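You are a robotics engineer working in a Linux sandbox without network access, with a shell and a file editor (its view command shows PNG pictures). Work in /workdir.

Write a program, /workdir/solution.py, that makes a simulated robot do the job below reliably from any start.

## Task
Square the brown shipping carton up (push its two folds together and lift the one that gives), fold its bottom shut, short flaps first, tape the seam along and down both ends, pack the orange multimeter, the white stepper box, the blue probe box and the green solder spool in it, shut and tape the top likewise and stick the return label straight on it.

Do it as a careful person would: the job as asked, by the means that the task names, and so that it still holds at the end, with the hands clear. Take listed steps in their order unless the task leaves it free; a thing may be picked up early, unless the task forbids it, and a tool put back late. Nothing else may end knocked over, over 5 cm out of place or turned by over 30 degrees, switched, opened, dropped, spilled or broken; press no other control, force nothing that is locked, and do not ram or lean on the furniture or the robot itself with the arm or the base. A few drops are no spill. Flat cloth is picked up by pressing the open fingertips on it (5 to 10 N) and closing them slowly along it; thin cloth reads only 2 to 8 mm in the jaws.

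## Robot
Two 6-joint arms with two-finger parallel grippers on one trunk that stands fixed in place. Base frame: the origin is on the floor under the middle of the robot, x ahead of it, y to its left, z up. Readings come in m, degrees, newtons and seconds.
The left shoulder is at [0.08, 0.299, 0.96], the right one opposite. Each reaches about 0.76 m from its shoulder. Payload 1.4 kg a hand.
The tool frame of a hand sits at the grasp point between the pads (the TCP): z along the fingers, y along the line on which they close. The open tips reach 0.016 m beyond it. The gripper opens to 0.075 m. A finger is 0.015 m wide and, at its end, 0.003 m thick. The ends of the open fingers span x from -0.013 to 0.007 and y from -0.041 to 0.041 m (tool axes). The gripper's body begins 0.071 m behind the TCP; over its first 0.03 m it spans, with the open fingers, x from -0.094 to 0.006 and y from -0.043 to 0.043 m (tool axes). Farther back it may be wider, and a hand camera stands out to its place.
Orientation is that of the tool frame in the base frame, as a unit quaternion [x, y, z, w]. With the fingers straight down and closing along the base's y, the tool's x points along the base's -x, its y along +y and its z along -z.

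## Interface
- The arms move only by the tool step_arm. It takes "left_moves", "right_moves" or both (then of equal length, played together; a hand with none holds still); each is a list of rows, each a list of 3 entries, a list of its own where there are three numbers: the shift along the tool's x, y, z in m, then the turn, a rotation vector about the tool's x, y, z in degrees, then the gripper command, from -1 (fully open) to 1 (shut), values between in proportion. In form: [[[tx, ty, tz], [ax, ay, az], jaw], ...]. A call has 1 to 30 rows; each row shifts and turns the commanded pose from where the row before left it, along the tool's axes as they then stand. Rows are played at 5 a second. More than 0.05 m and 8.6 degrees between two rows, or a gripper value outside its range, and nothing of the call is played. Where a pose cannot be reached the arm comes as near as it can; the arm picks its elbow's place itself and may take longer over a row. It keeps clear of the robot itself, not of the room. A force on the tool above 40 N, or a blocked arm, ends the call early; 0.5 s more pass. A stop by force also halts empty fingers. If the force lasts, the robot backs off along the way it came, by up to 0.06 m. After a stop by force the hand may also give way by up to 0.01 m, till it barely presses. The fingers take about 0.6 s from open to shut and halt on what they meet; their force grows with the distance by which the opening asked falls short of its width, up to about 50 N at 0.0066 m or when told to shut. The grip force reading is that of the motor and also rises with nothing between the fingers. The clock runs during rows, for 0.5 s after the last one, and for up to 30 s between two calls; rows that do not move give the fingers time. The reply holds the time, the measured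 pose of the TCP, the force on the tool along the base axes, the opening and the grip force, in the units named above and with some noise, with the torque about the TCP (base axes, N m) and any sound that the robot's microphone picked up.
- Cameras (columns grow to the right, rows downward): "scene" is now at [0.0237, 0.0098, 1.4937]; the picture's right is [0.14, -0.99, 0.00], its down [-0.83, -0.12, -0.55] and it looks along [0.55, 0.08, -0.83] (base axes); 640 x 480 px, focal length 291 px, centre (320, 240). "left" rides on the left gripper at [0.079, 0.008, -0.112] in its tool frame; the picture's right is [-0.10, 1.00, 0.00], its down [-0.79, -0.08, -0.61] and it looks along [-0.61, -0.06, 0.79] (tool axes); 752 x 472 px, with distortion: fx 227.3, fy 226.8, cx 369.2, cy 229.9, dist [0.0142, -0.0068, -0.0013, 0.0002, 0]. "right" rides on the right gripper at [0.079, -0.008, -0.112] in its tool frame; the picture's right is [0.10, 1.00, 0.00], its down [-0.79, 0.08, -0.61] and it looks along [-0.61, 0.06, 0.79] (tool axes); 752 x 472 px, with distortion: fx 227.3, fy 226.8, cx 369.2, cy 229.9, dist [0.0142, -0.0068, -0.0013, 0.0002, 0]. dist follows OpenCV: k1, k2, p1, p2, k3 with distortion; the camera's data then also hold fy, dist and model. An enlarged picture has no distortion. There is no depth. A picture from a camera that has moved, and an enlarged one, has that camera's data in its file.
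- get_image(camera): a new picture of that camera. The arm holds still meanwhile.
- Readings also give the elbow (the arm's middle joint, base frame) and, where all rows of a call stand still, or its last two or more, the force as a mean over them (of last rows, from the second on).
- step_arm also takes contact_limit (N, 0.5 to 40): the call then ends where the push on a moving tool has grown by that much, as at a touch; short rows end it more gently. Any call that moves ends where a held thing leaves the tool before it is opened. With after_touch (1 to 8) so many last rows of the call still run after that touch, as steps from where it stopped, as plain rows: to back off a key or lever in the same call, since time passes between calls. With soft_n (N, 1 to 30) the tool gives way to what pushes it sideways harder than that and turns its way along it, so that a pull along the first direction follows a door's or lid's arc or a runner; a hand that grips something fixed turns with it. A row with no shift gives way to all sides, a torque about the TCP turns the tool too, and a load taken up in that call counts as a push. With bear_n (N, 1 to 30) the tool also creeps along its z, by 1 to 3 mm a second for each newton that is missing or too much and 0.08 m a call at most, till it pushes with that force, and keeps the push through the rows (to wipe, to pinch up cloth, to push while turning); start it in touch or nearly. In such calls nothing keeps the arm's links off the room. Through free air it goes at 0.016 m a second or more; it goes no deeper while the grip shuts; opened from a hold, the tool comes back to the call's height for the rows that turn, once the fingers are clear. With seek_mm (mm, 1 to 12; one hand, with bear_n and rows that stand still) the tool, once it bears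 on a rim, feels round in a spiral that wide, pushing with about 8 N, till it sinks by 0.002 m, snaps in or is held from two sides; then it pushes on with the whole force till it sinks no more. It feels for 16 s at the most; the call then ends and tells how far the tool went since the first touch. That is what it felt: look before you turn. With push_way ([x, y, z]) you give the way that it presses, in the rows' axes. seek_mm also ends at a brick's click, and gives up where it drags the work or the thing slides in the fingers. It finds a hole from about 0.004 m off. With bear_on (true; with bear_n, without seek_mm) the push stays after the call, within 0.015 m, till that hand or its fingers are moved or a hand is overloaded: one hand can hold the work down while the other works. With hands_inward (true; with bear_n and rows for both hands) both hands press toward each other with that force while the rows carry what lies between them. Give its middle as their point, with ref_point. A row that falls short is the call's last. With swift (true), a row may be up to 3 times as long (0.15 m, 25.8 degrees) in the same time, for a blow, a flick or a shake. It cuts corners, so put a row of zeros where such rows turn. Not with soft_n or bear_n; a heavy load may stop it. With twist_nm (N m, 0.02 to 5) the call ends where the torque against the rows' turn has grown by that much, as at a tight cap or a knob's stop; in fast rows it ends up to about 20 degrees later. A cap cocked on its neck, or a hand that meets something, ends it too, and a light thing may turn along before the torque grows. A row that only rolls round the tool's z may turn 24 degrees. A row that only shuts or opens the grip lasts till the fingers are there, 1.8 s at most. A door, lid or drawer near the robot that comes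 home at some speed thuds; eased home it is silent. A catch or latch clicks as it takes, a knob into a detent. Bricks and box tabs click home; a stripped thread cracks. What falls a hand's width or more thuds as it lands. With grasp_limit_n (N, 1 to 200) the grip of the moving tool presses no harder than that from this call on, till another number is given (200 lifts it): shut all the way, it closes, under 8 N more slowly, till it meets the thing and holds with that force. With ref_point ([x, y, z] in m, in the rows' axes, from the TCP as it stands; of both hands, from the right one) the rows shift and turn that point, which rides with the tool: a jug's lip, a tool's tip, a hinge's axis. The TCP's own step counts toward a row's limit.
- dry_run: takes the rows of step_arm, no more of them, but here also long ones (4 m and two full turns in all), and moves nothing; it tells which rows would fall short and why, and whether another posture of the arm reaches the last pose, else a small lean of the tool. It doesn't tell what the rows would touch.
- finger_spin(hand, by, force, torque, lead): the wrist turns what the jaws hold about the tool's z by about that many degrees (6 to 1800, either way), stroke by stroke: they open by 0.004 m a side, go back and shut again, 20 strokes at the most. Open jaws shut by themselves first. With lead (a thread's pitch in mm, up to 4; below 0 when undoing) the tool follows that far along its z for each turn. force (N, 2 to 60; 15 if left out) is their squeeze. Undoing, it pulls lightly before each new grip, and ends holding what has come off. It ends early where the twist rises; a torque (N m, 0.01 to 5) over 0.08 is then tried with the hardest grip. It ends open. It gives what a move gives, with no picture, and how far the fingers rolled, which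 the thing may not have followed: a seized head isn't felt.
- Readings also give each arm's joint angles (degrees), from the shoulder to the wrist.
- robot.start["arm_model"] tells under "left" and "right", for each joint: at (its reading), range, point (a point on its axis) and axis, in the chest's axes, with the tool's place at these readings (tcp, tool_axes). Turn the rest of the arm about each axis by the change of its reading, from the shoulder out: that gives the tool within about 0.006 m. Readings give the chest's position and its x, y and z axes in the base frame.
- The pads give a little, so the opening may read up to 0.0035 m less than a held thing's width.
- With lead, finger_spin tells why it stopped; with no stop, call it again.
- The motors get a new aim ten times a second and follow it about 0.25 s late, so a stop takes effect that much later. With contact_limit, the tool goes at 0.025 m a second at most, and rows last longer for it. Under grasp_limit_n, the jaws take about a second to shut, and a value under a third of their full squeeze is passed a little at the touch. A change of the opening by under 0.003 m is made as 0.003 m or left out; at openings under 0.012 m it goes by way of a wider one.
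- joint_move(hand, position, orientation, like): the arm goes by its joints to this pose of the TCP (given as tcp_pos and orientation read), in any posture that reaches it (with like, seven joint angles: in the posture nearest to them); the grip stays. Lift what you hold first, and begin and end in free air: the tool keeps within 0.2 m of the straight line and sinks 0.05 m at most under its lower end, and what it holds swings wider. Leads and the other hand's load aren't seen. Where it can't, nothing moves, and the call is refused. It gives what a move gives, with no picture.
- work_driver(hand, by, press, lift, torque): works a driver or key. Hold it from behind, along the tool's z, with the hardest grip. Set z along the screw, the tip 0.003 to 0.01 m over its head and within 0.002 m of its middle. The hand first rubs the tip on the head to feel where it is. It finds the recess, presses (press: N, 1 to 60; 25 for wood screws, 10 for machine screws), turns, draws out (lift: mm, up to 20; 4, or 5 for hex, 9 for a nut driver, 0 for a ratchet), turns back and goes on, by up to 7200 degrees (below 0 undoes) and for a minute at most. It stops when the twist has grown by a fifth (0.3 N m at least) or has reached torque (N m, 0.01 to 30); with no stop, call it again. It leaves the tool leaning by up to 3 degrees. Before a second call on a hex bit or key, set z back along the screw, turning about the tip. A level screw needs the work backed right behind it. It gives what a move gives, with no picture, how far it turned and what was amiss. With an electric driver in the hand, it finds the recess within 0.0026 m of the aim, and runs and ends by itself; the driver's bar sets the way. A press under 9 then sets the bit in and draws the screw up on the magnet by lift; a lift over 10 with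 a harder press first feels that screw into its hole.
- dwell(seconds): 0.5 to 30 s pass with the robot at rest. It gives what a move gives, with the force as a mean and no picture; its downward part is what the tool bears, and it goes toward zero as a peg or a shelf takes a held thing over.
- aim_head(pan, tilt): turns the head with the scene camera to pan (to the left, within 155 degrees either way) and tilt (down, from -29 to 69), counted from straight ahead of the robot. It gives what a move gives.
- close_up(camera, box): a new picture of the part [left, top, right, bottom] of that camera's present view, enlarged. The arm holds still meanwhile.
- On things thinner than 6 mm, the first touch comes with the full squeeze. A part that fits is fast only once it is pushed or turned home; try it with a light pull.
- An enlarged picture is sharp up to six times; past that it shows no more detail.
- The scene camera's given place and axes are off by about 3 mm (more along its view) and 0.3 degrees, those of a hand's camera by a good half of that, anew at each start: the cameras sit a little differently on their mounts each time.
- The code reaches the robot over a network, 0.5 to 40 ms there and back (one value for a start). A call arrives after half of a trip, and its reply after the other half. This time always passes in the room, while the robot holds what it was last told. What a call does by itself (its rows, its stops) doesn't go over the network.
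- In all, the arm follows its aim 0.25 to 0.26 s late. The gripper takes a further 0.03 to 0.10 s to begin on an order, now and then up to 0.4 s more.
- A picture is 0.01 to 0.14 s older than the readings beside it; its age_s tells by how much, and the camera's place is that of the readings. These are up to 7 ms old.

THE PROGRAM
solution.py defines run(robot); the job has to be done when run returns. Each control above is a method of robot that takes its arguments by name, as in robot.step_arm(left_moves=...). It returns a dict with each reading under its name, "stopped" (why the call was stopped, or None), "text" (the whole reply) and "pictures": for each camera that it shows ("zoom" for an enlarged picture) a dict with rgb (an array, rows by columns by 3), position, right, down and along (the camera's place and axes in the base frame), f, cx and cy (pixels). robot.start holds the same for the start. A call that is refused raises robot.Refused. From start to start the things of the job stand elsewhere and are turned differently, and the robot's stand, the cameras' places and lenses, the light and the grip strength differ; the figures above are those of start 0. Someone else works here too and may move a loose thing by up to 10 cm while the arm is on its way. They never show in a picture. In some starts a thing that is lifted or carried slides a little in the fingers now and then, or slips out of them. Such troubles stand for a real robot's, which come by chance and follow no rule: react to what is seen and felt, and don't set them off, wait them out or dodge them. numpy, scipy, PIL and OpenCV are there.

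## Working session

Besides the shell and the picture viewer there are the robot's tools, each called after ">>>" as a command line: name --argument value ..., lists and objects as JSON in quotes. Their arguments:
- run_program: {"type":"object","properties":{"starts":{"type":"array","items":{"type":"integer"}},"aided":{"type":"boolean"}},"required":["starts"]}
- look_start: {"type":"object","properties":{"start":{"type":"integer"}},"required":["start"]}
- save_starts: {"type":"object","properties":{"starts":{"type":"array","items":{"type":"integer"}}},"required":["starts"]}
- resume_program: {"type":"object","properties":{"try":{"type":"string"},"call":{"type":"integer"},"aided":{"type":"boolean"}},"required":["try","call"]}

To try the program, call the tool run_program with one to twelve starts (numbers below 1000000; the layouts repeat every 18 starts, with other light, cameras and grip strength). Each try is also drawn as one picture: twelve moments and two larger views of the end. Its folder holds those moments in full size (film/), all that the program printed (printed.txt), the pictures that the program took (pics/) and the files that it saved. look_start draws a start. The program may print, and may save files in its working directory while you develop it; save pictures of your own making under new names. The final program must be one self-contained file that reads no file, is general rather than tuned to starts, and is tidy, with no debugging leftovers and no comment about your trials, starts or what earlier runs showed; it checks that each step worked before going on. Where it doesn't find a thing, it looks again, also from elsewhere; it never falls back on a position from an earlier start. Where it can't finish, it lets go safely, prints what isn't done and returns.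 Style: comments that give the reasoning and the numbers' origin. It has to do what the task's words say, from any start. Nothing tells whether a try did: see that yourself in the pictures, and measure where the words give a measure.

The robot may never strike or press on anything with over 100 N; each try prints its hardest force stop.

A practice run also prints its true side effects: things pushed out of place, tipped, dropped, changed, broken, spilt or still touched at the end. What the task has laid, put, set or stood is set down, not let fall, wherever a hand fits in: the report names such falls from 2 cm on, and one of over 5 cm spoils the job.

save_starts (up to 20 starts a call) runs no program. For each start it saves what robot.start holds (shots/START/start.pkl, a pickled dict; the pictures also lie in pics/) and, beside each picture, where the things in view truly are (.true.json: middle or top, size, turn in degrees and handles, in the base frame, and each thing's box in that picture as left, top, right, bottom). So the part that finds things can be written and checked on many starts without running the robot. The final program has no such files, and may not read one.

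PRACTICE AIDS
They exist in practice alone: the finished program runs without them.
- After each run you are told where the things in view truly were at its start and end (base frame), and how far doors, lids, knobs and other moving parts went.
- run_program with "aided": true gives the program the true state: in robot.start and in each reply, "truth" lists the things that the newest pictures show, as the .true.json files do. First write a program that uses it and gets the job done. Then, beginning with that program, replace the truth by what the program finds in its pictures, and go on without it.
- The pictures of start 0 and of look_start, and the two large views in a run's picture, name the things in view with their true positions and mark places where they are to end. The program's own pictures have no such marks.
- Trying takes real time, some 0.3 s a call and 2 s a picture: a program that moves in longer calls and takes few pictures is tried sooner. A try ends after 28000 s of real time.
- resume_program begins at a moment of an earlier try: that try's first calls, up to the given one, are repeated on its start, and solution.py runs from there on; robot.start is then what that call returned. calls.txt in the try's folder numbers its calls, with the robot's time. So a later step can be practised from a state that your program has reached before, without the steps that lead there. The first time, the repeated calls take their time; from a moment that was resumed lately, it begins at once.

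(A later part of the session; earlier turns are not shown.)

```bash
cd /workdir && cat src/tape.py
```

```text
from flaps import *

# The gun's weight in N (from the arm's sag under it) and the point where it acts.
GUN_WEIGHT, GUN_BALANCE = 4.0, vec(0.11, 0.01, 0)


def handle_grasp(tilt, along, camera_side):
    return pose((along, 0, -0.005), axes(rot(LEFT, -tilt) @ -UP, camera_side * AHEAD))


# Taping needs the camera on the roll's side of the hand. The wrist cannot turn that far where the gun is found, so
# the gun is first laid down across with the other grasp; that also clears the carton's place.
CARRY_GRASP, WORK_GRASP = handle_grasp(0, 0.02, -1), handle_grasp(15, 0.04, 1)
GUN_OPENING = 0.048
# The left hand presses the carton down with this many newtons while it is taped.
STEADYING = 11.0


def hold_gun(rig, grasp):
    """Let the arm's model know the gun in its jaws; grasp is the tool's pose in the gun's frame."""
    arm = rig.arm["right"]
    arm.hold("gun", gun_blocks(np.eye(4)), grasp)
    arm.weight, arm.weight_at, arm.push_at = GUN_WEIGHT, apply(inv(grasp), GUN_BALANCE), apply(inv(grasp), ROLLER)


@dataclass
class HeldGun:
    """The gun as it may have slid in the jaws from its grasp: along the handle, and tipping about the pads."""
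    tool: np.ndarray
    grasp: np.ndarray
    along: float = 0.0
    tipped: float = 0.0
    colour = "blue"

    @property
    def slid_grasp(self):
        return pose(self.along * AHEAD) @ self.grasp @ pose(R=rot(LEFT, self.tipped))

    def marks(self):
        return gun_marks(self.tool @ inv(self.slid_grasp))[-1:]


def see_held_gun(rig):
    """Measure how the gun sits in the jaws from the blue hub of its roll, which fills the hand camera's view."""
    cam, gun = rig.look("right"), HeldGun(rig.at("right"), WORK_GRASP)
    seen = closed(tint(rig, cam, "blue", None) > 0.65, 3) > 0
    for blurs in ((24, 12), (8, 4), (4, 2)):
        # Only the roll round the hub is sure not to be blue.
        known = grown(drawn(cam, gun), 20) & cam.rgb.any(-1)
        gun = fit(cam, seen, known, gun, dict(along=0.001, tipped=0.5), blurs)
    roller = np.linalg.norm(apply(inv(gun.slid_grasp), ROLLER) - apply(inv(WORK_GRASP), ROLLER))
    need(agreement(drawn(cam, gun), seen, known, 6) > GOOD_MATCH and roller < 0.025, "the tape gun has slid in the jaws")
    hold_gun(rig, gun.slid_grasp)


def take_gun(rig, grasp):
    find(rig, "gun")
    gun, _ = go_down_on(rig, "right", "gun", lambda gun: grasp, lambda gun, grasp: gun.T @ grasp, GUN_OPENING)
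    need(abs(rig.shut("right") - HANDLE_WIDTH) < 0.004, "the right hand has missed the tape gun")
    hold_gun(rig, grasp)
    rig.gun_home = rig.gun_home or gun
    del rig.world["gun"]
    rig.move({"right": shifted(gun.T @ grasp, 0.04 * UP)}, speed=0.008)


def put_gun(rig, gun):
    travel(rig, "right", shifted(gun.T @ rig.arm["right"].grasp, 0.04 * UP), speed=0.025)
    need(abs(rig.width("right") - HANDLE_WIDTH) < 0.004, "the tape gun has slipped out")
    T = gun.T @ rig.arm["right"].grasp
    rig.reach({"right": [shifted(T, 0.02 * UP), shifted(T, 0.002 * UP)]}, speed=0.008)
    rig.arm["right"].weight = 0.0
    rig.move({"right": [T] * 3})
    rig.open("right", GUN_OPENING)
    rig.world["gun"] = gun
    rig.move({"right": shifted(rig.goal("right"), 0.07 * UP)})
    park(rig, "right")


def gun_place(rig, guns, grasps, others):
    """The best of these (cost, gun) that has room among the others and that the hand can take by all the grasps."""
    ways = []
    for cost, gun in guns:
        poses = [shifted(gun.T @ grasp, up * UP) for grasp in grasps for up in (0, 0.06)]
        if on_table(rig, *apply(gun.T, ROLL)[:2], 0.9 * ROLL_RADIUS) and min(rig.arm["right"].margin(T) for T in poses) > 1:
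            gap = apart(gun, others)
            if gap > 0.006:
                for_arm = min(clearance(arm_balls("right", T, hand_balls("right", GUN_OPENING)), others) for T in poses[::2])
                ways.append((cost + 600 * max(0, 0.025 - gap) + 400 * max(0, 0.012 - for_arm), "right", poses, gun))
    while gun := best_way(rig, ways, GUN_OPENING, skip=("gun", "carton", "table"), enough=(10, 0.012)):
        if all(rig.admits("right", T) for grasp in grasps for T in (gun.T @ grasp, backed(gun.T @ grasp, 0.06), shifted(gun.T @ grasp, 0.1 * UP))):
            return gun
        ways = [way for way in ways if way[-1] is not gun]


def gun_rest(rig):
    """A place for the gun that is clear of all the places that the carton will take."""
    box = replace(rig.world["carton"], lying=False)
    cartons = [replace(box, **work_place(rig, 0, 0, yaw)) for yaw in (-38, 0, 20, 38, 55)] + [replace(box, **tumble_place(rig))]
    guns = [(0.0, Gun(x, y, yaw)) for x, y, yaw in product(np.arange(0.26, 0.51, 0.02), np.arange(-0.54, -0.17, 0.02), (-100, -85, -70, -56, -46, 40, 52, 64, 76, 88))]
    gun = gun_place(rig, guns, (CARRY_GRASP, WORK_GRASP), on_top(rig.world, "gun", "carton") + [block for box in cartons for block in box.blocks()])
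    need(gun, "there is no free place for the tape gun")
    return gun


def lay_gun_ready(rig):
    rest = gun_rest(rig)
    take_gun(rig, CARRY_GRASP)
    put_gun(rig, rest)


def put_gun_back(rig):
    """Back to where it was found, or up to 0.03 m from there if the carton now stands too near."""
    home = rig.gun_home
    guns = [(400 * np.hypot(dx, dy) + 0.3 * abs(turn), Gun(home.x + dx, home.y + dy, home.yaw + turn))
            for dx, dy, turn in product((0, -0.015, 0.015), (0, -0.012, -0.025), (0, -5, 5))]
    gun = gun_place(rig, guns, (CARRY_GRASP,), on_top(rig.world, "gun"))
    need(gun, "the tape gun's place is taken")
    take_gun(rig, CARRY_GRASP)
    put_gun(rig, gun)
    gun = find(rig, "gun")
    need(np.linalg.norm(apply(gun.T, ROLL) - apply(home.T, ROLL)) < 0.045, "the tape gun is not back in its place")


def hold_flaps_astride(rig):
    """One left fingertip on each long flap, at the end that is taped last."""
    def fingers(box, z):
        # Up to a lean of about 30 degrees the pads' edges bear; beyond it the slick sides of the fingers do.
        return leaning(box.T, apply(box.T, (0, 0.06, z + CARD / 2)), np.interp(z, (0.005, 0.1), (28, 44)))

    box = hover(rig, lambda box: {"left": (fingers(box, 0.1), MAX_OPENING)})
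    need(in_taping_place(rig, 0.03), "the carton has been moved")
    rig.reach({"left": fingers(box, 0.065)})
    for z, force, width in ((0.04, 2, 0.075), (0.02, 6, 0.065), (0.005, 9, 0.055), (0.002, STEADYING, 0.05)):
        rig.move({"left": [fingers(box, z)] * 2}, {"left": jaw_for(width)}, speed=0.008, push={"left": -force * UP})
    need(abs(rig.miss("left")[2]) < 0.012 and lies_shut(rig, "near"), "the long flaps have not gone down")
    return note(rig, far=90.0, near=90.0, left=90.0, right=90.0)


def hold_beside_seam(rig, box):
    """Once the tape holds the flaps, the left hand makes way for the gun and only steadies the carton."""
    R = box.T[:3, :3] @ axes(rot(UP, 37) @ rot(LEFT, 57) @ -UP, -UP) @ rot(UP, -70)

    def fingers(z):
        return pose(apply(box.T, (0.058, 0.03, z + CARD / 2)) - R @ TIP, R)

    lift_off(rig, "left", box.way(0, 0.03, 0.04))
    rig.move({"left": fingers(0.04)}, {"left": SHUT})
    rig.reach({"left": fingers(0.012)})
    rig.move({"left": [fingers(0.002)] * 3}, speed=0.005, push={"left": -STEADYING * UP})


def draw_strip(rig, force):
    """One strip: up the far end wall, along the seam and down the near end wall. The roller bears on the walls with
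    this force, and on the top with 2 N more, since friction in the big joints takes that much more of it. Tells
    whether the tape was heard to run on all three stretches without breaking."""
    def gun_at(y, z, tilt):
        # The roller's middle is at (y, z) in the carton's frame; the handle stands upright, tilted back by tilt.
        R = box.T[:3, :3] @ rot(UP, box.skew / 2) @ rot(AHEAD, tilt) @ np.column_stack([-UP, -LEFT, -AHEAD])
        return pose(apply(box.T, (0, y, z + CARD / 2)) - R @ ROLLER, R) @ rig.arm["right"].grasp

    def roll(points, along=0.0, down=0.0, speed=0.005):
        # The left hand takes over half of the push, and the carton's friction on the table the rest.
        rig.move({"right": [gun_at(*point) for point in points], "left": [rig.goal("left")] * len(points)}, speed=speed, turn=3,
                 push={"right": box.way(0, along, -down), "left": box.way(0, -0.55 * along, -STEADYING)})

    box = hold_flaps_astride(rig)
    # The legs from the top and from the bottom meet at the wall's middle.
    end, top, leg = HALF_L + ROLLER_RADIUS, ROLLER_RADIUS - 0.002, -0.043
    travel(rig, "right", gun_at(-end - 0.02, 0.05, 5), speed=0.025)
    see_held_gun(rig)
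    rig.reach({"right": [gun_at(-end - 0.02, leg + 0.01, 5), gun_at(-end - 0.008, leg, 5)]}, speed=0.01)
    rig.sounds()
    roll([(-end, leg, 5)] * 6, along=force - 2, speed=0.004)
    roll([(-end, -0.006, 5)] * 2, along=force - 2)
    # The roller tells where the wall is now, should the carton have given way.
    gave = rig.miss("right") @ box.way(y=1) - 0.002
    box = note(rig, x=box.x + box.way(y=gave)[0], y=box.y + box.way(y=gave)[1])
    roll([(-end, -0.006, 5)] * 3)
    heard = [rig.sounds()]
    roll([(-end, top + 0.005, 5), (0.02 - end, top + 0.004, 5)])
    roll([(0.02 - end, top, 5)] * 3, down=force + 2)
    need(rig.miss("right")[2] > -0.011, "the roller has missed the top")
    roll([(-0.04, top, 5)] * 2, down=force + 2)
    hold_beside_seam(rig, box)
    roll([(0.1, top, -25)] * 2, down=force + 2, speed=0.008)
    roll([(0.112, top, -30)] * 2, down=force + 2)
    roll([(0.112, top + 0.003, -30)] * 2)
    heard.append(rig.sounds())
    # Tilted by less than 40 degrees the blade would touch the wall; by over 55 the hand would meet the trunk.
    roll([(end + 0.005, top + 0.002, -40), (end + 0.005, -0.01, -49)])
    roll([(end, -0.012, -49)] * 5, along=-force)
    roll([(end, leg - 0.003, -49)] * 2, along=-force)
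    roll([(end + 0.002, leg, -49)] * 3)
    heard.append(rig.sounds())
    # Backing off and lifting the gun draws the tape across its blade.
    roll([(end + 0.008, leg - 0.004, -49), (end + 0.035, leg, -30), (end + 0.05, -0.02, -10)])
    roll([(end + 0.05, 0.06, 5), (end + 0.05, 0.08, 5)], speed=0.01)
    lift_off(rig, "left", 0.05 * UP)
    park(rig, "left")
    return all("rip" in sounds for sounds in heard) and "snap" not in heard[1]


def tape_seam(rig):
    """The tape takes from about 4 N on. A faulty strip is covered with another, pressed harder."""
    for force in (7.0, 8.0, 9.0):
        bring_back(rig, 0.025)
        if rig.arm["right"].margin(find(rig, "gun").T @ WORK_GRASP) < 0:
            lay_gun_ready(rig)
        take_gun(rig, WORK_GRASP)
        rig.move({"right": shifted(rig.goal("right"), 0.14 * UP)}, speed=0.02)
        whole = draw_strip(rig, force)
        put_gun(rig, gun_rest(rig))
        box = see_carton(rig, "far", "near")
        if whole and min(box.far, box.near) > 75:
            note(rig, far=90.0, near=90.0)
            return
        print("the strip of tape is not whole")
    raise Failed("the tape does not hold")
```

```bash
cd /workdir && cat src/route.py src/main.py src/body.py src/things.py
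```

```text
from things import *


def other(hand):
    return "left" if hand == "right" else "right"


class Room:
    """What one arm, and the thing in its hand, has to keep clear of just now."""

    def __init__(self, rig, hand, width=None, skip=()):
        self.hand, self.arm = hand, rig.arm[hand]
        self.own = np.vstack([hand_balls(hand, rig.width(hand) if width is None else width), self.arm.load])
        self.blocks = [block for name, thing in rig.world.items() if name not in skip for block in thing.blocks()]
        self.blocks.append(Block("the plate that bears the arms", pose(0.8 * UP), (0.33, 0.76, 0.19)))
        second = other(hand)
        self.second = arm_balls(second, rig.goal(second), np.vstack([hand_balls(second, rig.width(second)), rig.arm[second].load]))

    def gap(self, T):
        balls = arm_balls(self.hand, T, self.own)
        apart = cdist(balls[:, :3], self.second[:, :3]) - balls[:, 3:] - self.second[:, 3]
        return min(clearance(balls, self.blocks), apart.min())


def joint_path(arm, postures):
    """Tool poses along straight lines in joint space, about 0.025 m or 5 degrees apart."""
    path = []
    for a, b in zip(postures, postures[1:]):
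        count = 1 + int(np.max(np.abs(b - a) / (3, 3, 3, 5, 5, 6)))
        path += [arm.true_pose(q, 0) for q in np.linspace(a, b, count + 1)[1:]]
    return path


def travel(rig, hand, T, jaw=None, speed=0.045, wanted=0.035):
    """A long way through free air. Tipping the whole arm back about its shoulder, or lifting the hand at both ends,
    takes it over what is in the way, and drawing the elbow in takes it round; all are used as little as will do."""
    def via(E, lift, back, drawn_in):
        q = arm.joints_for(shifted(E, lift * UP)) + vec(0, -back - drawn_in, drawn_in, 0, 0, 0)
        return np.clip(q, JOINT_LOW + 3, JOINT_HIGH - 3)

    arm = rig.arm[hand]
    T = arm.eased(T)
    need(arm.margin(T) > -2, "a pose is out of the %s arm's reach" % hand)
    room = Room(rig, hand)
    ends = room.gap(arm.goal), room.gap(T)
    best = (-np.inf, None)
    detours = product((0, 8, 18, 30), (0, 8, 18, 30), (0, 30), (0, 0.07, 0.14))
    for first, last, drawn_in, lift in sorted(detours, key=lambda detour: vec(1, 1, 1, 300) @ detour):
        path = joint_path(arm, [arm.joints_for(arm.goal), via(arm.goal, lift, first, drawn_in), via(T, lift, last, drawn_in), arm.joints_for(T)])
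        score = np.inf
        for P in path:
            # Near either end the gap need only grow with the distance from that end.
            due = min(wanted, *(gap - 0.003 + 0.3 * np.linalg.norm(P[:3, 3] - E[:3, 3]) for gap, E in zip(ends, (arm.goal, T))))
            score = min(score, room.gap(P) - due)
            if score < best[0]:
                break
        if score > best[0]:
            best = (score, path)
        if score >= 0:
            break
    need(best[0] > -0.02, "the %s arm finds no free way" % hand)
    rig.move({hand: best[1]}, None if jaw is None else {hand: jaw}, speed=speed, turn=speed * 180, push={hand: NO_PUSH})
    # In free air friction keeps no joint more than 3 degrees behind its command.
    if np.abs(rig.lag(hand) - arm.bend).max() > 5:
        rig.go_to_aim(hand)


def draw_back(rig, hand, shift, **options):
    """Shift an empty hand, pitched if need be: near the arm's full stretch friction reads as a large force."""
    rig.move({hand: rig.arm[hand].eased(shifted(rig.goal(hand), shift), 14)}, **options)


def parked(hand):
    """High and to the side, out of the head camera's view of the table."""
    return pose((0.24, SIDE[hand] * 0.56, 1.06), axes((0.3, SIDE[hand] * 0.3, -1), (-1, 0, 0)))


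def park(rig, *hands):
    for hand in hands:
        if not np.allclose(rig.goal(hand), parked(hand), atol=0.01):
            travel(rig, hand, parked(hand))


def best_way(rig, ways, width=0.0, skip=(), enough=(12, 0.012)):
    """Of the ways (cost, hand, poses, result), the one that best keeps the joints off their limits and the arm off
    other things: a degree or a millimetre short of enough counts as one unit of cost. None if there is none."""
    rooms = {hand: Room(rig, hand, width, skip) for hand in HANDS}
    best = (np.inf, None)
    for cost, hand, poses, result in sorted(ways, key=lambda way: way[0]):
        if cost >= best[0]:
            break
        margin = min(rig.arm[hand].margin(T) for T in poses)
        cost += max(0, enough[0] - margin)
        if margin > 0 and cost < best[0]:
            gap = min(rooms[hand].gap(T) for T in poses)
            cost += 1000 * max(0, enough[1] - gap)
            if gap > 0.002 and cost < best[0]:
                best = (cost, result)
    return best[1]
from label import *


def touch_table(rig):
    """The cameras leave the heights a few millimetres off: each hand feels for the table near the carton."""
    heights = {}
    for hand in HANDS:
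        def finger(x, y, z):
            return tool((x, y, TABLE + z), (0.2, 0, -1))

        places = [(x, SIDE[hand] * y) for x, y in product(np.arange(0.3, 0.6, 0.025), np.arange(0, 0.45, 0.025)) if on_table(rig, x, SIDE[hand] * y, 0.02)]
        place = best_way(rig, [(30 * np.hypot(x - 0.45, y), hand, [finger(x, y, 0)], (x, y)) for x, y in places], skip=("table",), enough=(12, 0.02))
        need(place, "the %s hand finds no bare table" % hand)
        travel(rig, hand, finger(*place, 0.05), SHUT)
        rig.reach({hand: finger(*place, 0.012)})
        rig.move({hand: [finger(*place, -0.008)] * 2}, speed=0.003, push={hand: -3 * UP})
        heights[hand] = apply(rig.at(hand), TIP)[2] - TABLE
        rig.move({hand: finger(*place, 0.05)}, push={hand: NO_PUSH})
        park(rig, hand)
    mean = np.mean(list(heights.values()))
    rig.shift_frame(-mean * UP)
    for hand, height in heights.items():
        rig.arm[hand].base = rig.arm[hand].base + (mean - height) * UP


def get_bearings(rig):
    for hand in HANDS:
        rig.swing(hand, parked(hand))
    rig.reply, rig.head_mount = rig.robot.aim_head(pan=0, tilt=52), np.eye(4)
    rig.overview = rig.look("scene")
    tiles = [look_at(rig, point, 0.29) for point in ((0.62, 0.36, 0.78), (0.62, 0.05, 0.8), (0.62, -0.3, 0.78))]
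    need(calibrate(rig, tiles, survey(rig)) < 1, "the cameras and the arms do not agree")


def find_all(rig):
    rig.overview = rig.look("scene")
    survey_table(rig)
    leaflet = find_anywhere(rig, "leaflet", Leaflet(0, 0, 0), lambda x, y: on_table(rig, x, y, 0.25), 15)
    # Its drawings have the carton's colour.
    rig.drawings = grown((tint(rig, rig.overview, "card", None) > 0) & painted(rig.overview, [(leaflet.blocks()[0], 1)]), 1)
    find_anywhere(rig, "carton", Carton(0, 0, 0, FLAT, lying=True), lambda x, y: on_table(rig, x, y, 0.03), 45)
    for name in ("gun", "feeder", *ITEMS):
        find(rig, name)
    choose_place(rig)


def choose_place(rig):
    # The carton is worked on as near as lets it stand wholly on the table, and a little to the right for the gun's sake.
    rig.place = np.clip(rig.table_edge + 0.125, 0.445, 0.47), -0.03


def clear_hands(rig):
    """After a mishap: let go of the carton, set down what is carried, and take both hands away."""
    for hand in HANDS:
        arm = rig.arm[hand]
        if arm.held in ("gun", *ITEMS) and rig.width(hand) < 0.01:
            arm.empty()
        if not np.allclose(rig.goal(hand), parked(hand), atol=0.01):
            rig.press({hand: NO_PUSH}, may_stop=True)
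            if arm.jaw == SHUT and not arm.held and rig.width(hand) > 0.001:
                rig.open(hand, min(MAX_OPENING, rig.width(hand) + 0.02))
            draw_back(rig, hand, 0.06 * UP - 0.04 * rig.goal(hand)[:3, 2], speed=0.012, may_stop=True)
    for hand in sorted(HANDS, key=lambda hand: bool(rig.arm[hand].held)):
        if rig.arm[hand].held == "gun":
            put_gun(rig, gun_rest(rig))
        elif rig.arm[hand].held in ITEMS:
            lay_ready(rig, hand, *rig.carried)
        park(rig, hand)


def give_up(rig):
    """Whatever could not be put away is lowered where it is, until it rests, and let go."""
    for hand in HANDS:
        if rig.arm[hand].held in ("gun", *ITEMS):
            with suppress(Failed, rig.robot.Refused):
                while rig.miss(hand)[2] < 0.012 and rig.goal(hand)[2, 3] > TABLE:
                    rig.move({hand: [shifted(rig.goal(hand), -0.01 * UP)] * 2})
                rig.open(hand, MAX_OPENING)
                rig.move({hand: backed(rig.goal(hand), 0.08)})


def shut_top_short_flaps(rig):
    if rig.world["carton"].left < 45:
        turn_open_carton(rig, work_place(rig, -0.015, 0.03, 0.0))
    shut_short_flaps(rig)


def job():
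    def shutting(end):
        return [("crease the %s's long flaps" % end, shut_long_flaps), ("tape the " + end, tape_seam)]

    return [("feel for the table", touch_table), ("square the carton up", square_up), ("stand it up, bottom on top", stand_up),
            ("lay the tape gun ready", lay_gun_ready), ("fold the bottom's short flaps", shut_short_flaps), *shutting("bottom"),
            ("tip the carton over", tip_over), ("stand it on its bottom", stand_up),
            *[("pack the " + name, partial(pack, name=name)) for name in ITEMS],
            ("fold the top's short flaps", shut_top_short_flaps), *shutting("top"),
            ("lay the label on", lay_label), ("press it down", press_label), ("put the tape gun back", put_gun_back)]


def attempt(rig, step, tries=4):
    """Every step starts from what it sees, so after a mishap it can simply be begun again."""
    for left in reversed(range(tries)):
        try:
            look_round(rig)
            return step(rig)
        except Failed as mishap:
            print("mishap:", mishap)
            clear_hands(rig)
            if not left:
                raise


def run(robot):
    rig, steps = Rig(robot), [("calibrate the arms", get_bearings), ("find the things", find_all), *job()]
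    try:
        while steps:
            attempt(rig, steps[0][1])
            del steps[0]
        print("done")
    except (Failed, robot.Refused) as reason:
        give_up(rig)
        print("stopped because %s; not done: %s" % (reason, "; ".join(name for name, _ in steps)))
from rig import *

# One finger's outline in the tool frame, measured in side views of the hand: x, z and the thickness there.
FINGER = np.array([(0.005, 0.016, 0.003), (-0.008, 0.016, 0.003), (-0.03, -0.008, 0.008), (-0.06, -0.04, 0.018), (-0.095, -0.056, 0.022),
                   (-0.095, -0.071, 0.022), (0.005, -0.071, 0.022), (0.005, -0.053, 0.022), (0.005, -0.005, 0.007), (0.005, 0.016, 0.003)])


def beads(points, radius, gap):
    """Balls (x, y, z, radius) strung along a line of points."""
    points = np.asarray(points, float)
    centres = np.vstack([np.linspace(a, b, 2 + int(np.linalg.norm(b - a) / gap)) for a, b in zip(points, points[1:])])
    return np.column_stack([centres, np.full(len(centres), radius)])


@cache
def hand_balls(hand, width):
    """The gripper as balls in the tool frame: fingers, plate, motor and camera."""
    parts = []
    for side in (1, -1):
        for out in (0, 1):
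            parts.append(beads([(x, side * (width / 2 + out * thick), z) for x, z, thick in FINGER], 0.0, 0.012))
    parts.append(beads([(-0.087, -0.036, -0.079), (-0.002, -0.036, -0.079), (-0.002, 0.036, -0.079), (-0.087, 0.036, -0.079), (-0.087, -0.036, -0.079)], 0.008, 0.012))
    parts.append(beads([(-0.044, 0, -0.1), (-0.044, 0, -0.175)], 0.033, 0.02))
    parts.append(beads([(-0.07, 0, -0.098), (-0.082, 0, -0.098)], 0.018, 0.02))
    parts.append(beads([(-0.01, 0, -0.124), (0.07, 0.008 * SIDE[hand], -0.124)], 0.005, 0.012))
    parts.append([(0.081, 0.008 * SIDE[hand], -0.121, 0.016)])
    return np.vstack(parts)


def moved_balls(T, balls):
    return np.column_stack([apply(T, balls[:, :3]), balls[:, 3]])


def arm_balls(hand, T, own):
    """The whole arm as balls in the base frame, with the tool, whose own balls are given, at T."""
    frames = links(hand, solve_joints(hand, T)[0])
    wrist_motor = apply(frames[3], [(WRIST_LINK, 0, 0.04), (WRIST_LINK, 0, 0.07)])
    elbow, wrist = frames[2][:3, 3], frames[3][:3, 3]
    return np.vstack([moved_balls(T, own), beads(wrist_motor, 0.031, 0.03), beads([apply(frames[2], (0.04, 0, FOREARM_RISE)), wrist], 0.04, 0.03),
                      beads([frames[1][:3, 3], elbow], 0.045, 0.04)])


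class Block:
    """A box, its upright edges rounded if need be (as far as to a cylinder)."""

    def __init__(self, name, T, size, rounding=0.0):
        self.name, self.T, self.half, self.rounding = name, T, np.asarray(size, float) / 2, rounding
        reach = np.abs(T[:3, :3]) @ self.half
        self.low, self.high = T[:3, 3] - reach, T[:3, 3] + reach

    @cached_property
    def corners(self):
        turn = np.radians(np.arange(0, 360, 15) + 7.5) if self.rounding else np.radians((45, 135, 225, 315))
        round_ = np.column_stack([np.cos(turn), np.sin(turn)])
        flat = np.sign(round_) * (self.half[:2] - self.rounding) + self.rounding * round_
        return apply(self.T, np.column_stack([np.tile(flat, (2, 1)), np.repeat((-self.half[2], self.half[2]), len(flat))]))

    def balls(self, T):
        """Its upright edges, as balls in the frame T."""
        return np.column_stack([apply(inv(T), self.corners), np.zeros(len(self.corners))])

    def distance(self, balls):
        d = np.abs(apply(inv(self.T), balls[:, :3])) - self.half
        flat = d[:, :2] + self.rounding
        d = np.column_stack([np.linalg.norm(np.maximum(flat, 0), axis=1) + np.minimum(flat.max(1), 0) - self.rounding, d[:, 2]])
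        return np.linalg.norm(np.maximum(d, 0), axis=1) + np.minimum(d.max(1), 0) - balls[:, 3]


def clearance(balls, blocks, far=0.06):
    """The least gap between the balls and the blocks; gaps beyond far all count as that."""
    low, high = (balls[:, :3] - balls[:, 3:]).min(0) - far, (balls[:, :3] + balls[:, 3:]).max(0) + far
    return min([far] + [block.distance(balls).min() for block in blocks if (block.high > low).all() and (block.low < high).all()])
from carton import *

# Sizes in m, measured on the things: the first is the one that the jaws span.
ITEMS = {"multimeter": (0.056, 0.11, 0.031), "stepper box": (0.052, 0.052, 0.038), "probe box": (0.04, 0.07, 0.024), "spool": (0.052, 0.052, 0.028)}
LABEL_LENGTH, LABEL_WIDTH, FEEDER_HEIGHT = 0.114, 0.076, 0.075
# The tape gun's frame is in the middle of its handle: x towards the roller, z along the roller's axis.
HANDLE_WIDTH, ROLLER, ROLLER_RADIUS = 0.022, vec(0.229, -0.033, 0), 0.012
ROLL, ROLL_RADIUS = vec(0.123, 0.027, 0), 0.054


def patch(T, height, length, width, rounding=0.0):
    return Block("patch", T @ pose(height * UP), (length, width, 0), rounding)


class Fixed:
    def __init__(self, *blocks):
        self.parts = list(blocks)

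    def blocks(self):
        return self.parts


@dataclass
class Loose:
    """A thing that lies on the table. Its marks, painted in their order, show where it has its colour (1) or not (0)."""
    x: float
    y: float
    yaw: float
    height = 0.0

    @property
    def T(self):
        return pose((self.x, self.y, TABLE + self.height), rot(UP, self.yaw))


@dataclass
class Item(Loose):
    name: str = ""
    size: tuple = ()

    def blocks(self):
        return [Block(self.name, self.T @ pose(self.size[2] / 2 * UP), self.size, self.size[0] / 2 * (self.name == "spool"))]

    @property
    def colour(self):
        return {"multimeter": "orange", "stepper box": "white", "probe box": "blue", "spool": "green"}[self.name]

    @property
    def turns(self):
        """It looks the same when turned by this much."""
        return {"multimeter": 180, "stepper box": 90, "probe box": 180, "spool": 0}[self.name]

    def marks(self):
        T, (length, width, height) = self.T, self.size
        if self.name == "multimeter":
            return [(Block("case", T @ pose(0.0135 * UP), (length, width, 0.023), 0.005), 1), (patch(T, 0.027, 0.047, 0.101), 0)]
        if self.name == "probe box":
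            return [(self.blocks()[0], 1), (patch(T, height, 0.034, 0.042), 0)]
        if self.name == "spool":
            return [(patch(T, 0.002, length, width, length / 2), 1), (Block("wire", T @ pose(height / 2 * UP), (0.045, 0.045, 0.024), 0.0225), 0),
                    (patch(T, height, length, width, length / 2), 1), (patch(T, height, 0.034, 0.034, 0.017), 0)]
        return [(patch(T, height, length, width), 1)]


class Feeder(Loose):
    """Its frame is in the middle of the label, with x away from the end that juts out."""
    height, colour, turns = FEEDER_HEIGHT, "white", 180

    def marks(self):
        return [(patch(self.T, 0, LABEL_LENGTH, LABEL_WIDTH), 1)]

    def blocks(self):
        # The label comes off on whatever brushes it, so it counts as a centimetre larger all round.
        return [Block("label", self.T, vec(LABEL_LENGTH, LABEL_WIDTH, 0) + 0.02),
                Block("feeder", self.T @ pose((0.026, 0, -FEEDER_HEIGHT / 2)), (0.118, 0.12, FEEDER_HEIGHT), 0.006)]


def gun_blocks(T):
    return [Block("roll", T @ pose(ROLL), (2 * ROLL_RADIUS, 2 * ROLL_RADIUS, 0.054), ROLL_RADIUS),
            Block("handle", T, (0.125, HANDLE_WIDTH, 0.028)), Block("head", T @ pose((0.21, -0.02, 0)), (0.07, 0.05, 0.056))]


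def gun_marks(T):
    roll, handle, _ = gun_blocks(T)
    return [(handle, 1), (roll, 0), (patch(roll.T, 0.025, 0.073, 0.073, 0.0365), 1)]


class Gun(Loose):
    """It lies on the flat of its roll."""
    height, colour, turns = 0.031, "blue", 360

    def marks(self):
        return gun_marks(self.T)

    def blocks(self):
        return gun_blocks(self.T)


class Leaflet(Loose):
    """A board that leans back by 28 degrees; its frame is in the middle of its foot."""
    colour, turns = "foot", 360

    def blocks(self):
        return [Block("leaflet", self.T @ pose(R=rot(LEFT, 28)) @ pose((0.002, 0, 0.15)), (0.004, 0.42, 0.3)), Block("prop", self.T @ pose((0.1, 0, 0.01)), (0.19, 0.42, 0.02))]

    def marks(self):
        return [(patch(self.T, 0, 0.012, 0.42), 1)]


def apart(thing, blocks):
    """The gap between a thing and the nearest of the blocks, from the corners of either."""
    def corners(blocks):
        return np.pad(np.vstack([block.corners for block in blocks]), ((0, 0), (0, 1)))

    own = thing.blocks()
    return min(clearance(corners(own), blocks), clearance(corners(blocks), own))


def on_top(world, *skip):
    """The blocks of all that stands on the table."""
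    return [block for name, thing in world.items() if name not in ("table", *skip) for block in thing.blocks()]
```

```bash
cd /workdir && cat src/rig.py
```

```text
from kin import *

HANDS = ("left", "right")
OPEN, SHUT = -1.0, 1.0
MAX_OPENING = 0.075
TABLE = 0.74

# Joint friction leaves each motor this many degrees short of its command; the gears' play loses a little more.
DEAD_BAND = vec(0.5, 1.5, 1.0, 1.35, 0.9, 0.8)
SAG = vec(0, -0.25, -0.2, 0, 0, 0)
STIFFNESS = np.radians(vec(80, 80, 80, 10, 10, 10))  # N m per degree
PLAY = vec(0.2, 0.07, 0.03, 0.05, 0.08, 0.06)
TIP = vec(0, 0, 0.016)
NO_PUSH = np.zeros(3)


def jaw_for(width):
    return float(np.clip(1 - 2 * width / MAX_OPENING, -1, 1))


class Failed(Exception):
    """A step that cannot be finished."""


def need(condition, otherwise):
    if not condition:
        raise Failed(otherwise)


class Camera:
    """A picture with its pinhole model (the lens distortion is taken out)."""

    def __init__(self, picture):
        self.rgb = np.ascontiguousarray(picture["rgb"])
        self.K = np.array([[picture["f"], 0, picture["cx"] - 0.5], [0, picture.get("fy", picture["f"]), picture["cy"] - 0.5], [0, 0, 1.0]])
        if picture.get("dist") is not None and np.any(picture["dist"]):
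            self.rgb = cv2.undistort(self.rgb, self.K, np.asarray(picture["dist"], float))
        R = np.column_stack([picture["right"], picture["down"], picture["along"]])
        self.T = pose(picture["position"], Rotation.from_matrix(R).as_matrix())

    def project(self, points):
        c = apply(inv(self.T), points) @ self.K.T
        return c[..., :2] / np.maximum(c[..., 2:], 1e-6)

    def own_rays(self, pixels):
        pixels = np.asarray(pixels, float)
        rays = np.concatenate([pixels, np.ones(pixels.shape[:-1] + (1,))], -1) @ np.linalg.inv(self.K).T
        return rays / np.linalg.norm(rays, axis=-1, keepdims=True)

    def rays(self, pixels):
        return self.own_rays(pixels) @ self.T[:3, :3].T

    def on_plane(self, pixels, point, normal=UP):
        rays = self.rays(pixels)
        return self.T[:3, 3] + rays * (((np.asarray(point) - self.T[:3, 3]) @ normal) / (rays @ normal))[..., None]

    def at_height(self, pixels, z):
        return self.on_plane(pixels, (0, 0, z))


def small_pose(x):
    """A pose from a shift (m) and a rotation vector (degrees)."""
    return pose(x[:3], Rotation.from_rotvec(np.radians(x[3:6])).as_matrix())


class Arm:
    """One arm: its errors (found by calibrate) and what it was last told."""

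    def __init__(self, hand, aim):
        self.hand = hand
        self.zero, self.base, self.mount = np.zeros(6), np.zeros(3), np.eye(4)
        self.aim, self.goal, self.jaw, self.adrift = aim, aim, OPEN, False
        self.heading, self.trim = np.zeros(6), np.zeros(6)
        self.push, self.push_at, self.weight_at, self.bend = NO_PUSH, TIP, TIP, np.zeros(6)
        self.empty()

    def empty(self):
        self.held, self.grasp, self.load, self.weight = None, None, np.zeros((0, 4)), 0.0

    def hold(self, name, blocks, grasp):
        """Note a carried thing: its blocks, and the tool's pose, both in the thing's own frame."""
        self.held, self.grasp, self.load = name, grasp, np.vstack([block.balls(grasp) for block in blocks])

    def true_pose(self, q, heading):
        return pose(self.base) @ links(self.hand, q + self.zero - PLAY * heading)[-1]

    def joints_for(self, T):
        return solve_joints(self.hand, pose(-self.base) @ T)[0] - self.zero

    def margin(self, T):
        """Degrees that the tightest joint has to spare at this true pose."""
        q, spare = solve_joints(self.hand, pose(-self.base) @ T)
        q = q - self.zero
        return min(spare + 6, np.min(q - JOINT_LOW), np.min(JOINT_HIGH - q))

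    def eased(self, T, spare=0):
        """The pose itself if it is in reach, or else pitched about the fingertips by as little as will do."""
        if self.margin(T) > spare:
            return T
        tip = apply(T, TIP)
        across = np.cross(UP, tip - vec(YAW_AXIS_X, SIDE[self.hand] * YAW_AXIS_Y, 0))
        pitched = (pose(tip, rot(across, angle)) @ pose(-tip) @ T for angle in sorted(range(-40, 41), key=abs))
        return next((P for P in pitched if self.margin(P) > spare), T)

    def command_for(self, T, push):
        """The pose to command so that the tool comes to rest at T: each joint is led by its dead band."""
        T = self.eased(T)
        q = self.joints_for(T)
        change = q - self.joints_for(self.goal)
        self.heading = np.clip(self.heading + change / 0.15, -1, 1)
        self.trim = self.trim * np.exp(-np.abs(change).max() / 30)
        self.goal, self.push = T, push
        torque = joint_torques(self.hand, q, self.push_at, self.push) + joint_torques(self.hand, q, self.weight_at, self.weight * UP)
        self.bend = torque / STIFFNESS
        q = q + (DEAD_BAND + PLAY) * self.heading + SAG + self.bend + self.trim
        return links(self.hand, np.clip(q, JOINT_LOW + 0.5, JOINT_HIGH - 0.5))[-1]


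class Rig:
    """The robot, moved and read in true base-frame poses."""

    def __init__(self, robot):
        self.robot, self.reply = robot, robot.start
        self.arm = {h: Arm(h, self.read(h)) for h in HANDS}
        self.head_mount, self.offset = np.eye(4), np.zeros(3)
        self.world, self.heard = {}, ""
        self.gun_home = self.carried = self.label_side = None

    def read(self, hand):
        return pose(self.reply[hand + "_tcp_pos"], Rotation.from_quat(self.reply[hand + "_orientation"]).as_matrix())

    def joints(self, hand):
        return np.array(self.reply[hand + "_joint angles"])[[0, 1, 3, 4, 5, 6]]

    def lag(self, hand):
        return solve_joints(hand, self.arm[hand].aim)[0] - self.joints(hand)

    def at(self, hand):
        """Where the tool truly is."""
        q = solve_joints(hand, self.read(hand))[0]
        return self.arm[hand].true_pose((q + self.joints(hand)) / 2, np.tanh(2 * self.lag(hand) / DEAD_BAND))

    def goal(self, hand):
        return self.arm[hand].goal

    def miss(self, hand):
        """How far the point that does the pushing is from where it should be."""
        return apply(self.at(hand), self.arm[hand].push_at) - apply(self.goal(hand), self.arm[hand].push_at)

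    def force(self, hand):
        return np.array(self.reply.get(hand + "_mean force", self.reply[hand + "_wrist_force"]))

    def width(self, hand):
        return self.reply[hand + "_width"]

    def sounds(self):
        """What was heard during the moves since this was last asked."""
        heard, self.heard = self.heard, ""
        return heard

    def is_free(self, hand):
        """It neither pinches nor presses anything."""
        arm = self.arm[hand]
        return not arm.push.any() and (arm.held or arm.jaw < SHUT or self.width(hand) < 0.001)

    def move(self, paths, jaws=None, speed=0.03, turn=6.0, push=None, may_stop=False):
        """Move each hand straight through its poses (equally many), speed metres and turn degrees a row at most,
        while the force that it exerts changes to push."""
        paths = {h: [p] if np.ndim(p) == 2 else list(p) for h, p in paths.items()}
        for h, jaw in (jaws or {}).items():
            self.arm[h].jaw = jaw
        fine, shares = self.subdivide({h: [self.goal(h)] + paths[h] for h in paths}, speed, turn)
        aims = {}
        for h in paths:
            arm, count = self.arm[h], len(paths[h])
            wanted = np.asarray((push or {}).get(h, arm.push), float)
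            pushes = np.linspace(arm.push, wanted, count + 1) if wanted.ndim == 1 else np.vstack([arm.push, wanted])
            pushes = np.column_stack([np.interp(shares, range(count + 1), part) for part in pushes.T])
            aims[h] = [arm.aim] + [arm.command_for(T, force) for T, force in zip(fine[h], pushes)]
        rows = self.subdivide(aims, 0.049, 8.4)[0]
        while any(rows.values()):
            if not self.play(rows):
                need(may_stop, self.reply["stopped"])
                return False
        return True

    def play(self, rows):
        """Take one call's worth of poses off the lists and send them. Tells whether the call ran to its end."""
        moves, back_in_reach = {h + "_moves": [] for h in rows}, []
        for _ in range(min(30, *map(len, rows.values()))):
            for h, poses in rows.items():
                arm = self.arm[h]
                step, arm.aim = inv(arm.aim) @ poses[0], poses.pop(0)
                moves[h + "_moves"].append([step[:3, 3].tolist(), rotvec(step[:3, :3]).tolist(), arm.jaw])
                # At the very end of its reach the arm may fall short by a little without saying so.
                if solve_joints(h, arm.aim)[1] < 0:
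                    arm.adrift = True
                elif arm.adrift and not arm.push.any():
                    back_in_reach.append(h)
            if back_in_reach:
                break
        self.reply = self.robot.step_arm(**moves)
        self.heard += self.reply["text"].partition("heard:")[2].partition("\n")[0]
        stopped, text = self.reply["stopped"], self.reply["text"]
        for h in rows:
            if stopped:
                self.restart(h)
            elif h in back_in_reach or h + " hand out of reach" in text:
                self.go_to_aim(h)
        return not stopped

    @staticmethod
    def subdivide(paths, speed, turn):
        fine, shares = {h: [] for h in paths}, []
        for k in range(1, len(next(iter(paths.values())))):
            gaps = [inv(path[k - 1]) @ path[k] for path in paths.values()]
            count = max(max(np.linalg.norm(g[:3, 3]) / speed, np.linalg.norm(rotvec(g[:3, :3])) / turn) for g in gaps)
            count = max(1, int(np.ceil(count - 1e-6)))
            for h, path in paths.items():
                fine[h] += [blend(path[k - 1], path[k], (i + 1) / count) for i in range(count)]
            shares += [k - 1 + (i + 1) / count for i in range(count)]
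        return fine, shares

    def restart(self, hand):
        """After a stop the robot goes on from where the tool stands."""
        arm = self.arm[hand]
        arm.aim, arm.adrift = self.read(hand), False
        arm.goal, arm.heading, arm.trim, arm.push = self.at(hand), np.zeros(6), np.zeros(6), np.zeros(3)

    def reach(self, paths, jaws=None, within=0.0015, **options):
        """Move as above, ease to a halt, and trim the commands until the tools stand at their goals."""
        paths = {h: [self.goal(h)] + ([p] if np.ndim(p) == 2 else list(p)) for h, p in paths.items()}
        length = max(max(np.linalg.norm(p[-1][:3, 3] - p[-2][:3, 3]) for p in paths.values()), 1e-6)
        ease = [1 - left / length for left in (0.025, 0.01, 0.003) if left < 0.8 * length] + [1, 1]
        self.move({h: p[1:-1] + [blend(p[-2], p[-1], s) for s in ease] for h, p in paths.items()}, jaws, **options)
        self.settle(*paths, within=within)

    def settle(self, *hands, within=0.0015, tries=3):
        for _ in range(tries):
            off = [h for h in hands if np.linalg.norm(self.at(h)[:3, 3] - self.goal(h)[:3, 3]) > within]
            if not off:
                break
            for h in off:
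                arm = self.arm[h]
                miss = arm.joints_for(arm.goal) - arm.joints_for(self.at(h))
                # A joint that has to go on gets its miss added; one that has to turn back first crosses its dead band.
                lag, far = self.lag(h) - SAG - arm.bend, np.abs(miss) > 0.1
                onward = lag * np.sign(miss) > 0.6 * DEAD_BAND
                change = np.where(far, np.where(onward, miss, miss + 0.9 * DEAD_BAND * np.sign(miss) - lag), 0)
                heading = np.where(far, np.sign(miss), arm.heading)
                arm.trim = np.clip(arm.trim + change - (DEAD_BAND + PLAY) * (heading - arm.heading), -3, 3)
                arm.heading = heading
            self.move({h: [self.goal(h)] * 3 for h in off})

    def swing(self, hand, T):
        """A long way through free air, by the joints."""
        arm = self.arm[hand]
        arm.trim = np.zeros(6)
        arm.aim = arm.command_for(T, np.zeros(3))
        self.go_to_aim(hand)

    def go_to_aim(self, hand):
        """Rows are relative, so one that falls short spoils all later ones until the pose is given outright."""
        arm = self.arm[hand]
        q, spare = solve_joints(hand, arm.aim)
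        arm.adrift = spare < 0
        try:
            self.reply = self.robot.joint_move(hand=hand, position=arm.aim[:3, 3].tolist(), like=np.insert(q, 2, 0.0).tolist(),
                                               orientation=Rotation.from_matrix(arm.aim[:3, :3]).as_quat().tolist())
            trouble = self.reply["stopped"]
        except self.robot.Refused as refusal:
            # Close to its body the robot makes no such move. If the tool is nearly there, that can wait.
            arm.adrift = True
            trouble = np.linalg.norm(arm.aim[:3, 3] - self.read(hand)[:3, 3]) > 0.03 and str(refusal)
        if trouble:
            self.restart(hand)
            raise Failed(trouble)

    def admits(self, hand, T):
        """Whether the robot, which keeps its own distance from its body, lets the tool come to T and 0.012 m nearer."""
        step = inv(self.arm[hand].aim) @ links(hand, self.arm[hand].joints_for(shifted(T, -0.012 * AHEAD)))[-1]
        text = self.robot.dry_run(**{hand + "_moves": [[step[:3, 3].tolist(), rotvec(step[:3, :3]).tolist(), self.arm[hand].jaw]]})["text"]
        return not ("robot's body" in text and "no clear posture" in text)

    def shift_frame(self, shift):
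        """Count all places from now on as this much farther along the base's axes."""
        self.offset = self.offset + shift
        for arm in self.arm.values():
            arm.base, arm.goal = arm.base + shift, pose(shift) @ arm.goal

    def press(self, pushes, rows=3, **options):
        """Stay in place and change the forces that the hands exert."""
        return self.move({h: [self.goal(h)] * rows for h in pushes}, push=pushes, **options)

    def shut(self, hand):
        """Shut the jaws (they take up to 1.1 s) and give the width of what they hold."""
        self.move({hand: [self.goal(hand)] * 6}, {hand: SHUT})
        return self.width(hand)

    def open(self, hand, width):
        """Open the jaws; the first call may end early as the held thing leaves them."""
        for may_stop in (True, False):
            if self.move({hand: [self.goal(hand)] * 3}, {hand: jaw_for(width)}, may_stop=may_stop):
                break
        self.arm[hand].empty()

    def look(self, name, box=None):
        """A picture, or an enlarged part of it, with the camera's true pose."""
        if box is None:
            cam = Camera(self.robot.get_image(camera=name)["pictures"][name])
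        else:
            cam = Camera(self.robot.close_up(camera=name, box=[int(round(v)) for v in box])["pictures"]["zoom"])
        if name == "scene":
            cam.T = pose(self.offset) @ cam.T @ self.head_mount
        else:
            cam.T = self.at(name) @ inv(self.read(name)) @ cam.T @ self.arm[name].mount
        return cam


def tool(tip, along, camera_side=(-1, 0, -1), lead=0.016):
    """The tool pose that puts the fingertips (lead beyond the TCP) at tip, pointing along."""
    R = axes(along, camera_side)
    return pose(np.asarray(tip, float) - lead * R[:, 2], R)
```

```bash
cd /workdir && cat ts6.py tr4.py && cat src/devkit.py | head -120 && grep -n "def on_table" -A8 src/*.py
```

```text
from tr4 import *
out=[]
for lay,f in cks(3):
    rig=get(f)
    if 'trunk' in rig.world and 'plate' in open('src/route.py').read(): del rig.world['trunk']
    try: g=gun_rest(rig)
    except Failed as e: out.append(f'{lay} FAIL'); continue
    arm=rig.arm['right']; plate=Block("p", pose(vec(0, 0, 0.8)+arm.base), (0.33, 0.76, 0.19))
    d=min(plate.distance(arm_balls('right',shifted(g.T@G,u*UP),hand_balls('right',0.048))).min() for G in (CARRY_GRASP,WORK_GRASP) for u in (0,0.06))
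    out.append(f"{lay} {brief(g)} {round(1000*d)} {round(1000*apart(g,on_top(rig.world,'gun','carton')))}")
print(' | '.join(out))
from tl7 import *
from builtins import print
def cks(k):
    out={}
    for f in sorted(glob.glob(f'runs/1[1-9]?_*/ck_{k}.pkl')):
        s=int(f.split('start')[1].split('/')[0]); out[s%18]=f
    return sorted(out.items())
def get(f):
    rig=Unpk(open(f,'rb')).load()['rig']
    for a in rig.arm.values(): a.__dict__.setdefault('adrift',False)
    rig.world.pop('trunk',None)
    return rig
if __name__=='__main__':
  for lay,f in cks(1):
    rig=get(f); note(rig,skew=FLAT); p=flat_place(rig); box=note(rig,**p)
    try:
        st=fold_styles(rig,box); g=[]
        for h in HANDS:
            w=[w for w in fold_ways(box,h) if w[3]==st[h]][0]; room=Room(rig,h,PRY_OPENING,("carton","table")); g.append(round(1000*min(room.gap(T) for T in w[2])))
        print(lay,brief(box)[:22],st['left'],st['right'],g,end=' | ')
    except Failed as e: print(lay,e)
from main import *
import pickle, os, json, time, traceback
np.set_printoptions(precision=3, suppress=True, linewidth=170)
FROM, UNTIL, TRIES, SNAPS, VERBOSE = None, 99, 3, True, False
def log(*a):
    with open('log.txt', 'a') as f:
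        f.write(' '.join(str(round(float(x), 4) if isinstance(x, (float, np.floating)) else x) for x in a) + '\n')
_print = print
def print(*a):
    _print(*a); log('  >>', *a)
class Counted:
    def __init__(self, robot, n=0, truth=None):
        self._r, self.n, self.start, self.Refused, self.truth = robot, n, robot.start, robot.Refused, truth or {}
        self._note(robot.start)
    def _note(self, r):
        for t in r.get('truth', []) or []:
            old = self.truth.get(t['name'])
            self.truth[t['name']] = dict(t, n=self.n)
    def __getattr__(self, name):
        f = getattr(self._r, name)
        def call(**kw):
            self.n += 1
            r = f(**kw); self._note(r)
            if r.get('stopped'): log('  STOPPED call', self.n, where(), r['stopped'][:110])
            for line in r.get('text', '').split('\n'):
                if any(w in line.lower() for w in ('sound', 'short', 'heard', 'out of reach')) and name != 'dry_run' and (VERBOSE or line.strip(' ,').replace('rip', '').strip(' ,') != 'heard:'): log('  NOTE', self.n, where(), line[:60])
            return r
        return call
def where():
    skip = ('call', 'where', 'move', 'play', 'reach', 'settle', 'press', 'attempt', 'run', 'trial', '<lambda>', '<module>', 'wrapped', 'snap', 'log_step')
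    return '/'.join([f'{x.name}:{x.lineno}' for x in traceback.extract_stack() if x.filename == where.__code__.co_filename and x.name not in skip][-2:])
class Pk(pickle.Pickler):
    def persistent_id(self, o): return o.__name__ if isinstance(o, type) and globals().get(o.__name__) is o and o.__module__ == Pk.__module__ else None
class Unpk(pickle.Unpickler):
    def persistent_load(self, n): return globals()[n]
def checkpoint(name, rig):
    robot, rig.robot = rig.robot, None
    with open(f'ck_{name}.pkl', 'wb') as f: Pk(f).dump(dict(n=robot.n, truth=robot.truth, rig=rig))
    rig.robot = robot
def restore(robot, run, name):
    d = Unpk(open(f'/workdir/runs/{run}/ck_{name}.pkl', 'rb')).load(); d['rig'].world.pop('trunk', None)
    d['rig'].robot = Counted(robot, d['n'], d['truth'])
    for a in d['rig'].arm.values(): a.__dict__.setdefault('adrift', False)
    return d['rig']
def save(c, name):
    cv2.imwrite(f's_{name}.png', c.rgb[..., ::-1]); json.dump(dict(K=c.K.tolist(), T=c.T.tolist()), open(f's_{name}.json', 'w'))
    return c
def snap(rig, name, centre=None, half=0.2):
    if centre is None: centre = middle(rig.world['carton'])[:3, 3]
    return save(look_at(rig, np.asarray(centre, float), half), f'{rig.robot.n:04d}_{name}')
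def hsnap(rig, name, hand):
    return save(rig.look(hand), f'{rig.robot.n:04d}_{name}')
def show(rig, label, hands=HANDS):
    log('   ', label, f'[{rig.robot.n}]', *[f"{h[0]}: p{rig.at(h)[:3,3]} miss{(rig.miss(h)*1000).round(1)} F{rig.force(h).round(0)} w{rig.width(h)}" for h in hands])
def true_carton(rig):
    o = ''
    for k, t in rig.robot.truth.items():
        if t['n'] != rig.robot.n: continue
        if 'now' in t and 'carton' in k and (abs(t['now']) > 3 or 'wall' in k) and k.split()[3:] not in (['back', 'wall'], ['right', 'wall']):
            o += ''.join(w[0] for w in k.split()[3:]).upper().replace('F', 'f', 1 * ('front' in k))[:2] + f"={t['now']:.0f} "
        elif k == 'brown shipping carton': o = f"{t['centre']} y{t['yaw']:.0f} t{t['tilt']} " + o
    return o
def brief(b):
    if isinstance(b, Carton): return f"({b.x:.3f} {b.y:.3f} {b.yaw:.1f}) sk{b.skew:.1f}{' lying' * b.lying} f{b.far:.0f} n{b.near:.0f}"
    return f"({b.x:.3f} {b.y:.3f} {b.yaw:.1f})"
_see_carton = see_carton
def see_carton(rig, *a, **k):
    before = rig.world['carton']; b = _see_carton(rig, *a, **k)
    if VERBOSE or not same_place(before, b, 0.015): log('    see', rig.robot.n, where(), brief(before), '->', brief(b), '|', true_carton(rig))
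    return b
_clear_hands = clear_hands
def clear_hands(rig):
    show(rig, 'at mishap'); snap(rig, 'mishap', half=0.26)
    for h in HANDS:
        if not np.allclose(rig.goal(h), parked(h), atol=0.01): hsnap(rig, 'mishap_' + h, h)
    log('    ', true_carton(rig))
    if TRIES == 1: raise Stop
    _clear_hands(rig)
_go_to_aim = Rig.go_to_aim
def go_to_aim(self, hand):
    before = self.lag(hand) - self.arm[hand].bend; _go_to_aim(self, hand)
    if 'swing' not in where() and np.abs(before).max() > 3.5: log('   resync', self.robot.n, where().split('/')[0], hand[0], before.round(), '->', (self.lag(hand) - self.arm[hand].bend).round())
Rig.go_to_aim = go_to_aim
class Stop(Exception): pass
def after(rig, i): pass
def trial(robot):
    steps, first = job(), 0
    if FROM: rig, first = restore(robot, *FROM), int(FROM[1])
    else:
        rig = Rig(Counted(robot)); attempt(rig, get_bearings); attempt(rig, find_all)
        log('found', {k: brief(v) for k, v in rig.world.items() if hasattr(v, 'x')}, 'edge', rig.table_edge)
    for i, (name, step) in list(enumerate(steps))[first:UNTIL + 1]:
        checkpoint(str(i), rig); log(f'== {i} {name} [call {rig.robot.n} t {rig.reply["t"]:.0f}]')
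        attempt(rig, step, TRIES)
        if SNAPS and i: snap(rig, f'step{i}'); log('    ', brief(rig.world['carton']), '|', true_carton(rig))
        after(rig, i)
    checkpoint(str(i + 1), rig); log(f'== end [call {rig.robot.n} t {rig.reply["t"]:.0f}]')
def run(robot):
    try: trial(robot)
    except Stop: pass
    except Failed as e: log('FAILED:', e)
    except Exception: log(traceback.format_exc()[-1500:])
def trace(*names, rows=False):
    """log forces after each move made directly by these functions"""
    plain = Rig.move
    def wrapped(self, paths, *a, **k):
        ok = plain(self, paths, *a, **k)
        w = where()
        if any(n in w.split('/')[-1] for n in names) and not any(x.name == 'settle' for x in traceback.extract_stack()):
            log('   ', w.split('/')[-1], f'[{self.robot.n}]', *[f"{h[0]}: tip{apply(self.at(h), self.arm[h].push_at)} miss{(self.miss(h)*1000).round(0)} F{self.force(h).round(0)}" for h in paths])
        return ok
    Rig.move = wrapped
def trace_local(*names):
    """like trace, in the carton's frame, with the force from the servo lag"""
    plain = Rig.move
    def wrapped(self, paths, *a, **k):
        ok = plain(self, paths, *a, **k)
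        w = where()
        if any(n in w.split('/')[-1] for n in names) and not any(x.name == 'settle' for x in traceback.extract_stack()):
            C = self.world['carton'].T; R = C[:3, :3].T
src/find.py:35:def on_table(rig, x, y, margin=0.0):
src/find.py-36-    return (x > rig.table_edge + margin) & (x < 0.8) & (y > rig.table_sides[0] + margin) & (y < rig.table_sides[1] - margin)
src/find.py-37-
src/find.py-38-
src/find.py-39-def same_place(a, b, within=0.012, turn=6):
src/find.py-40-    return np.hypot(a.x - b.x, a.y - b.y) < within and abs(a.yaw - b.yaw) < turn
src/find.py-41-
src/find.py-42-
src/find.py-43-def survey_table(rig):
```

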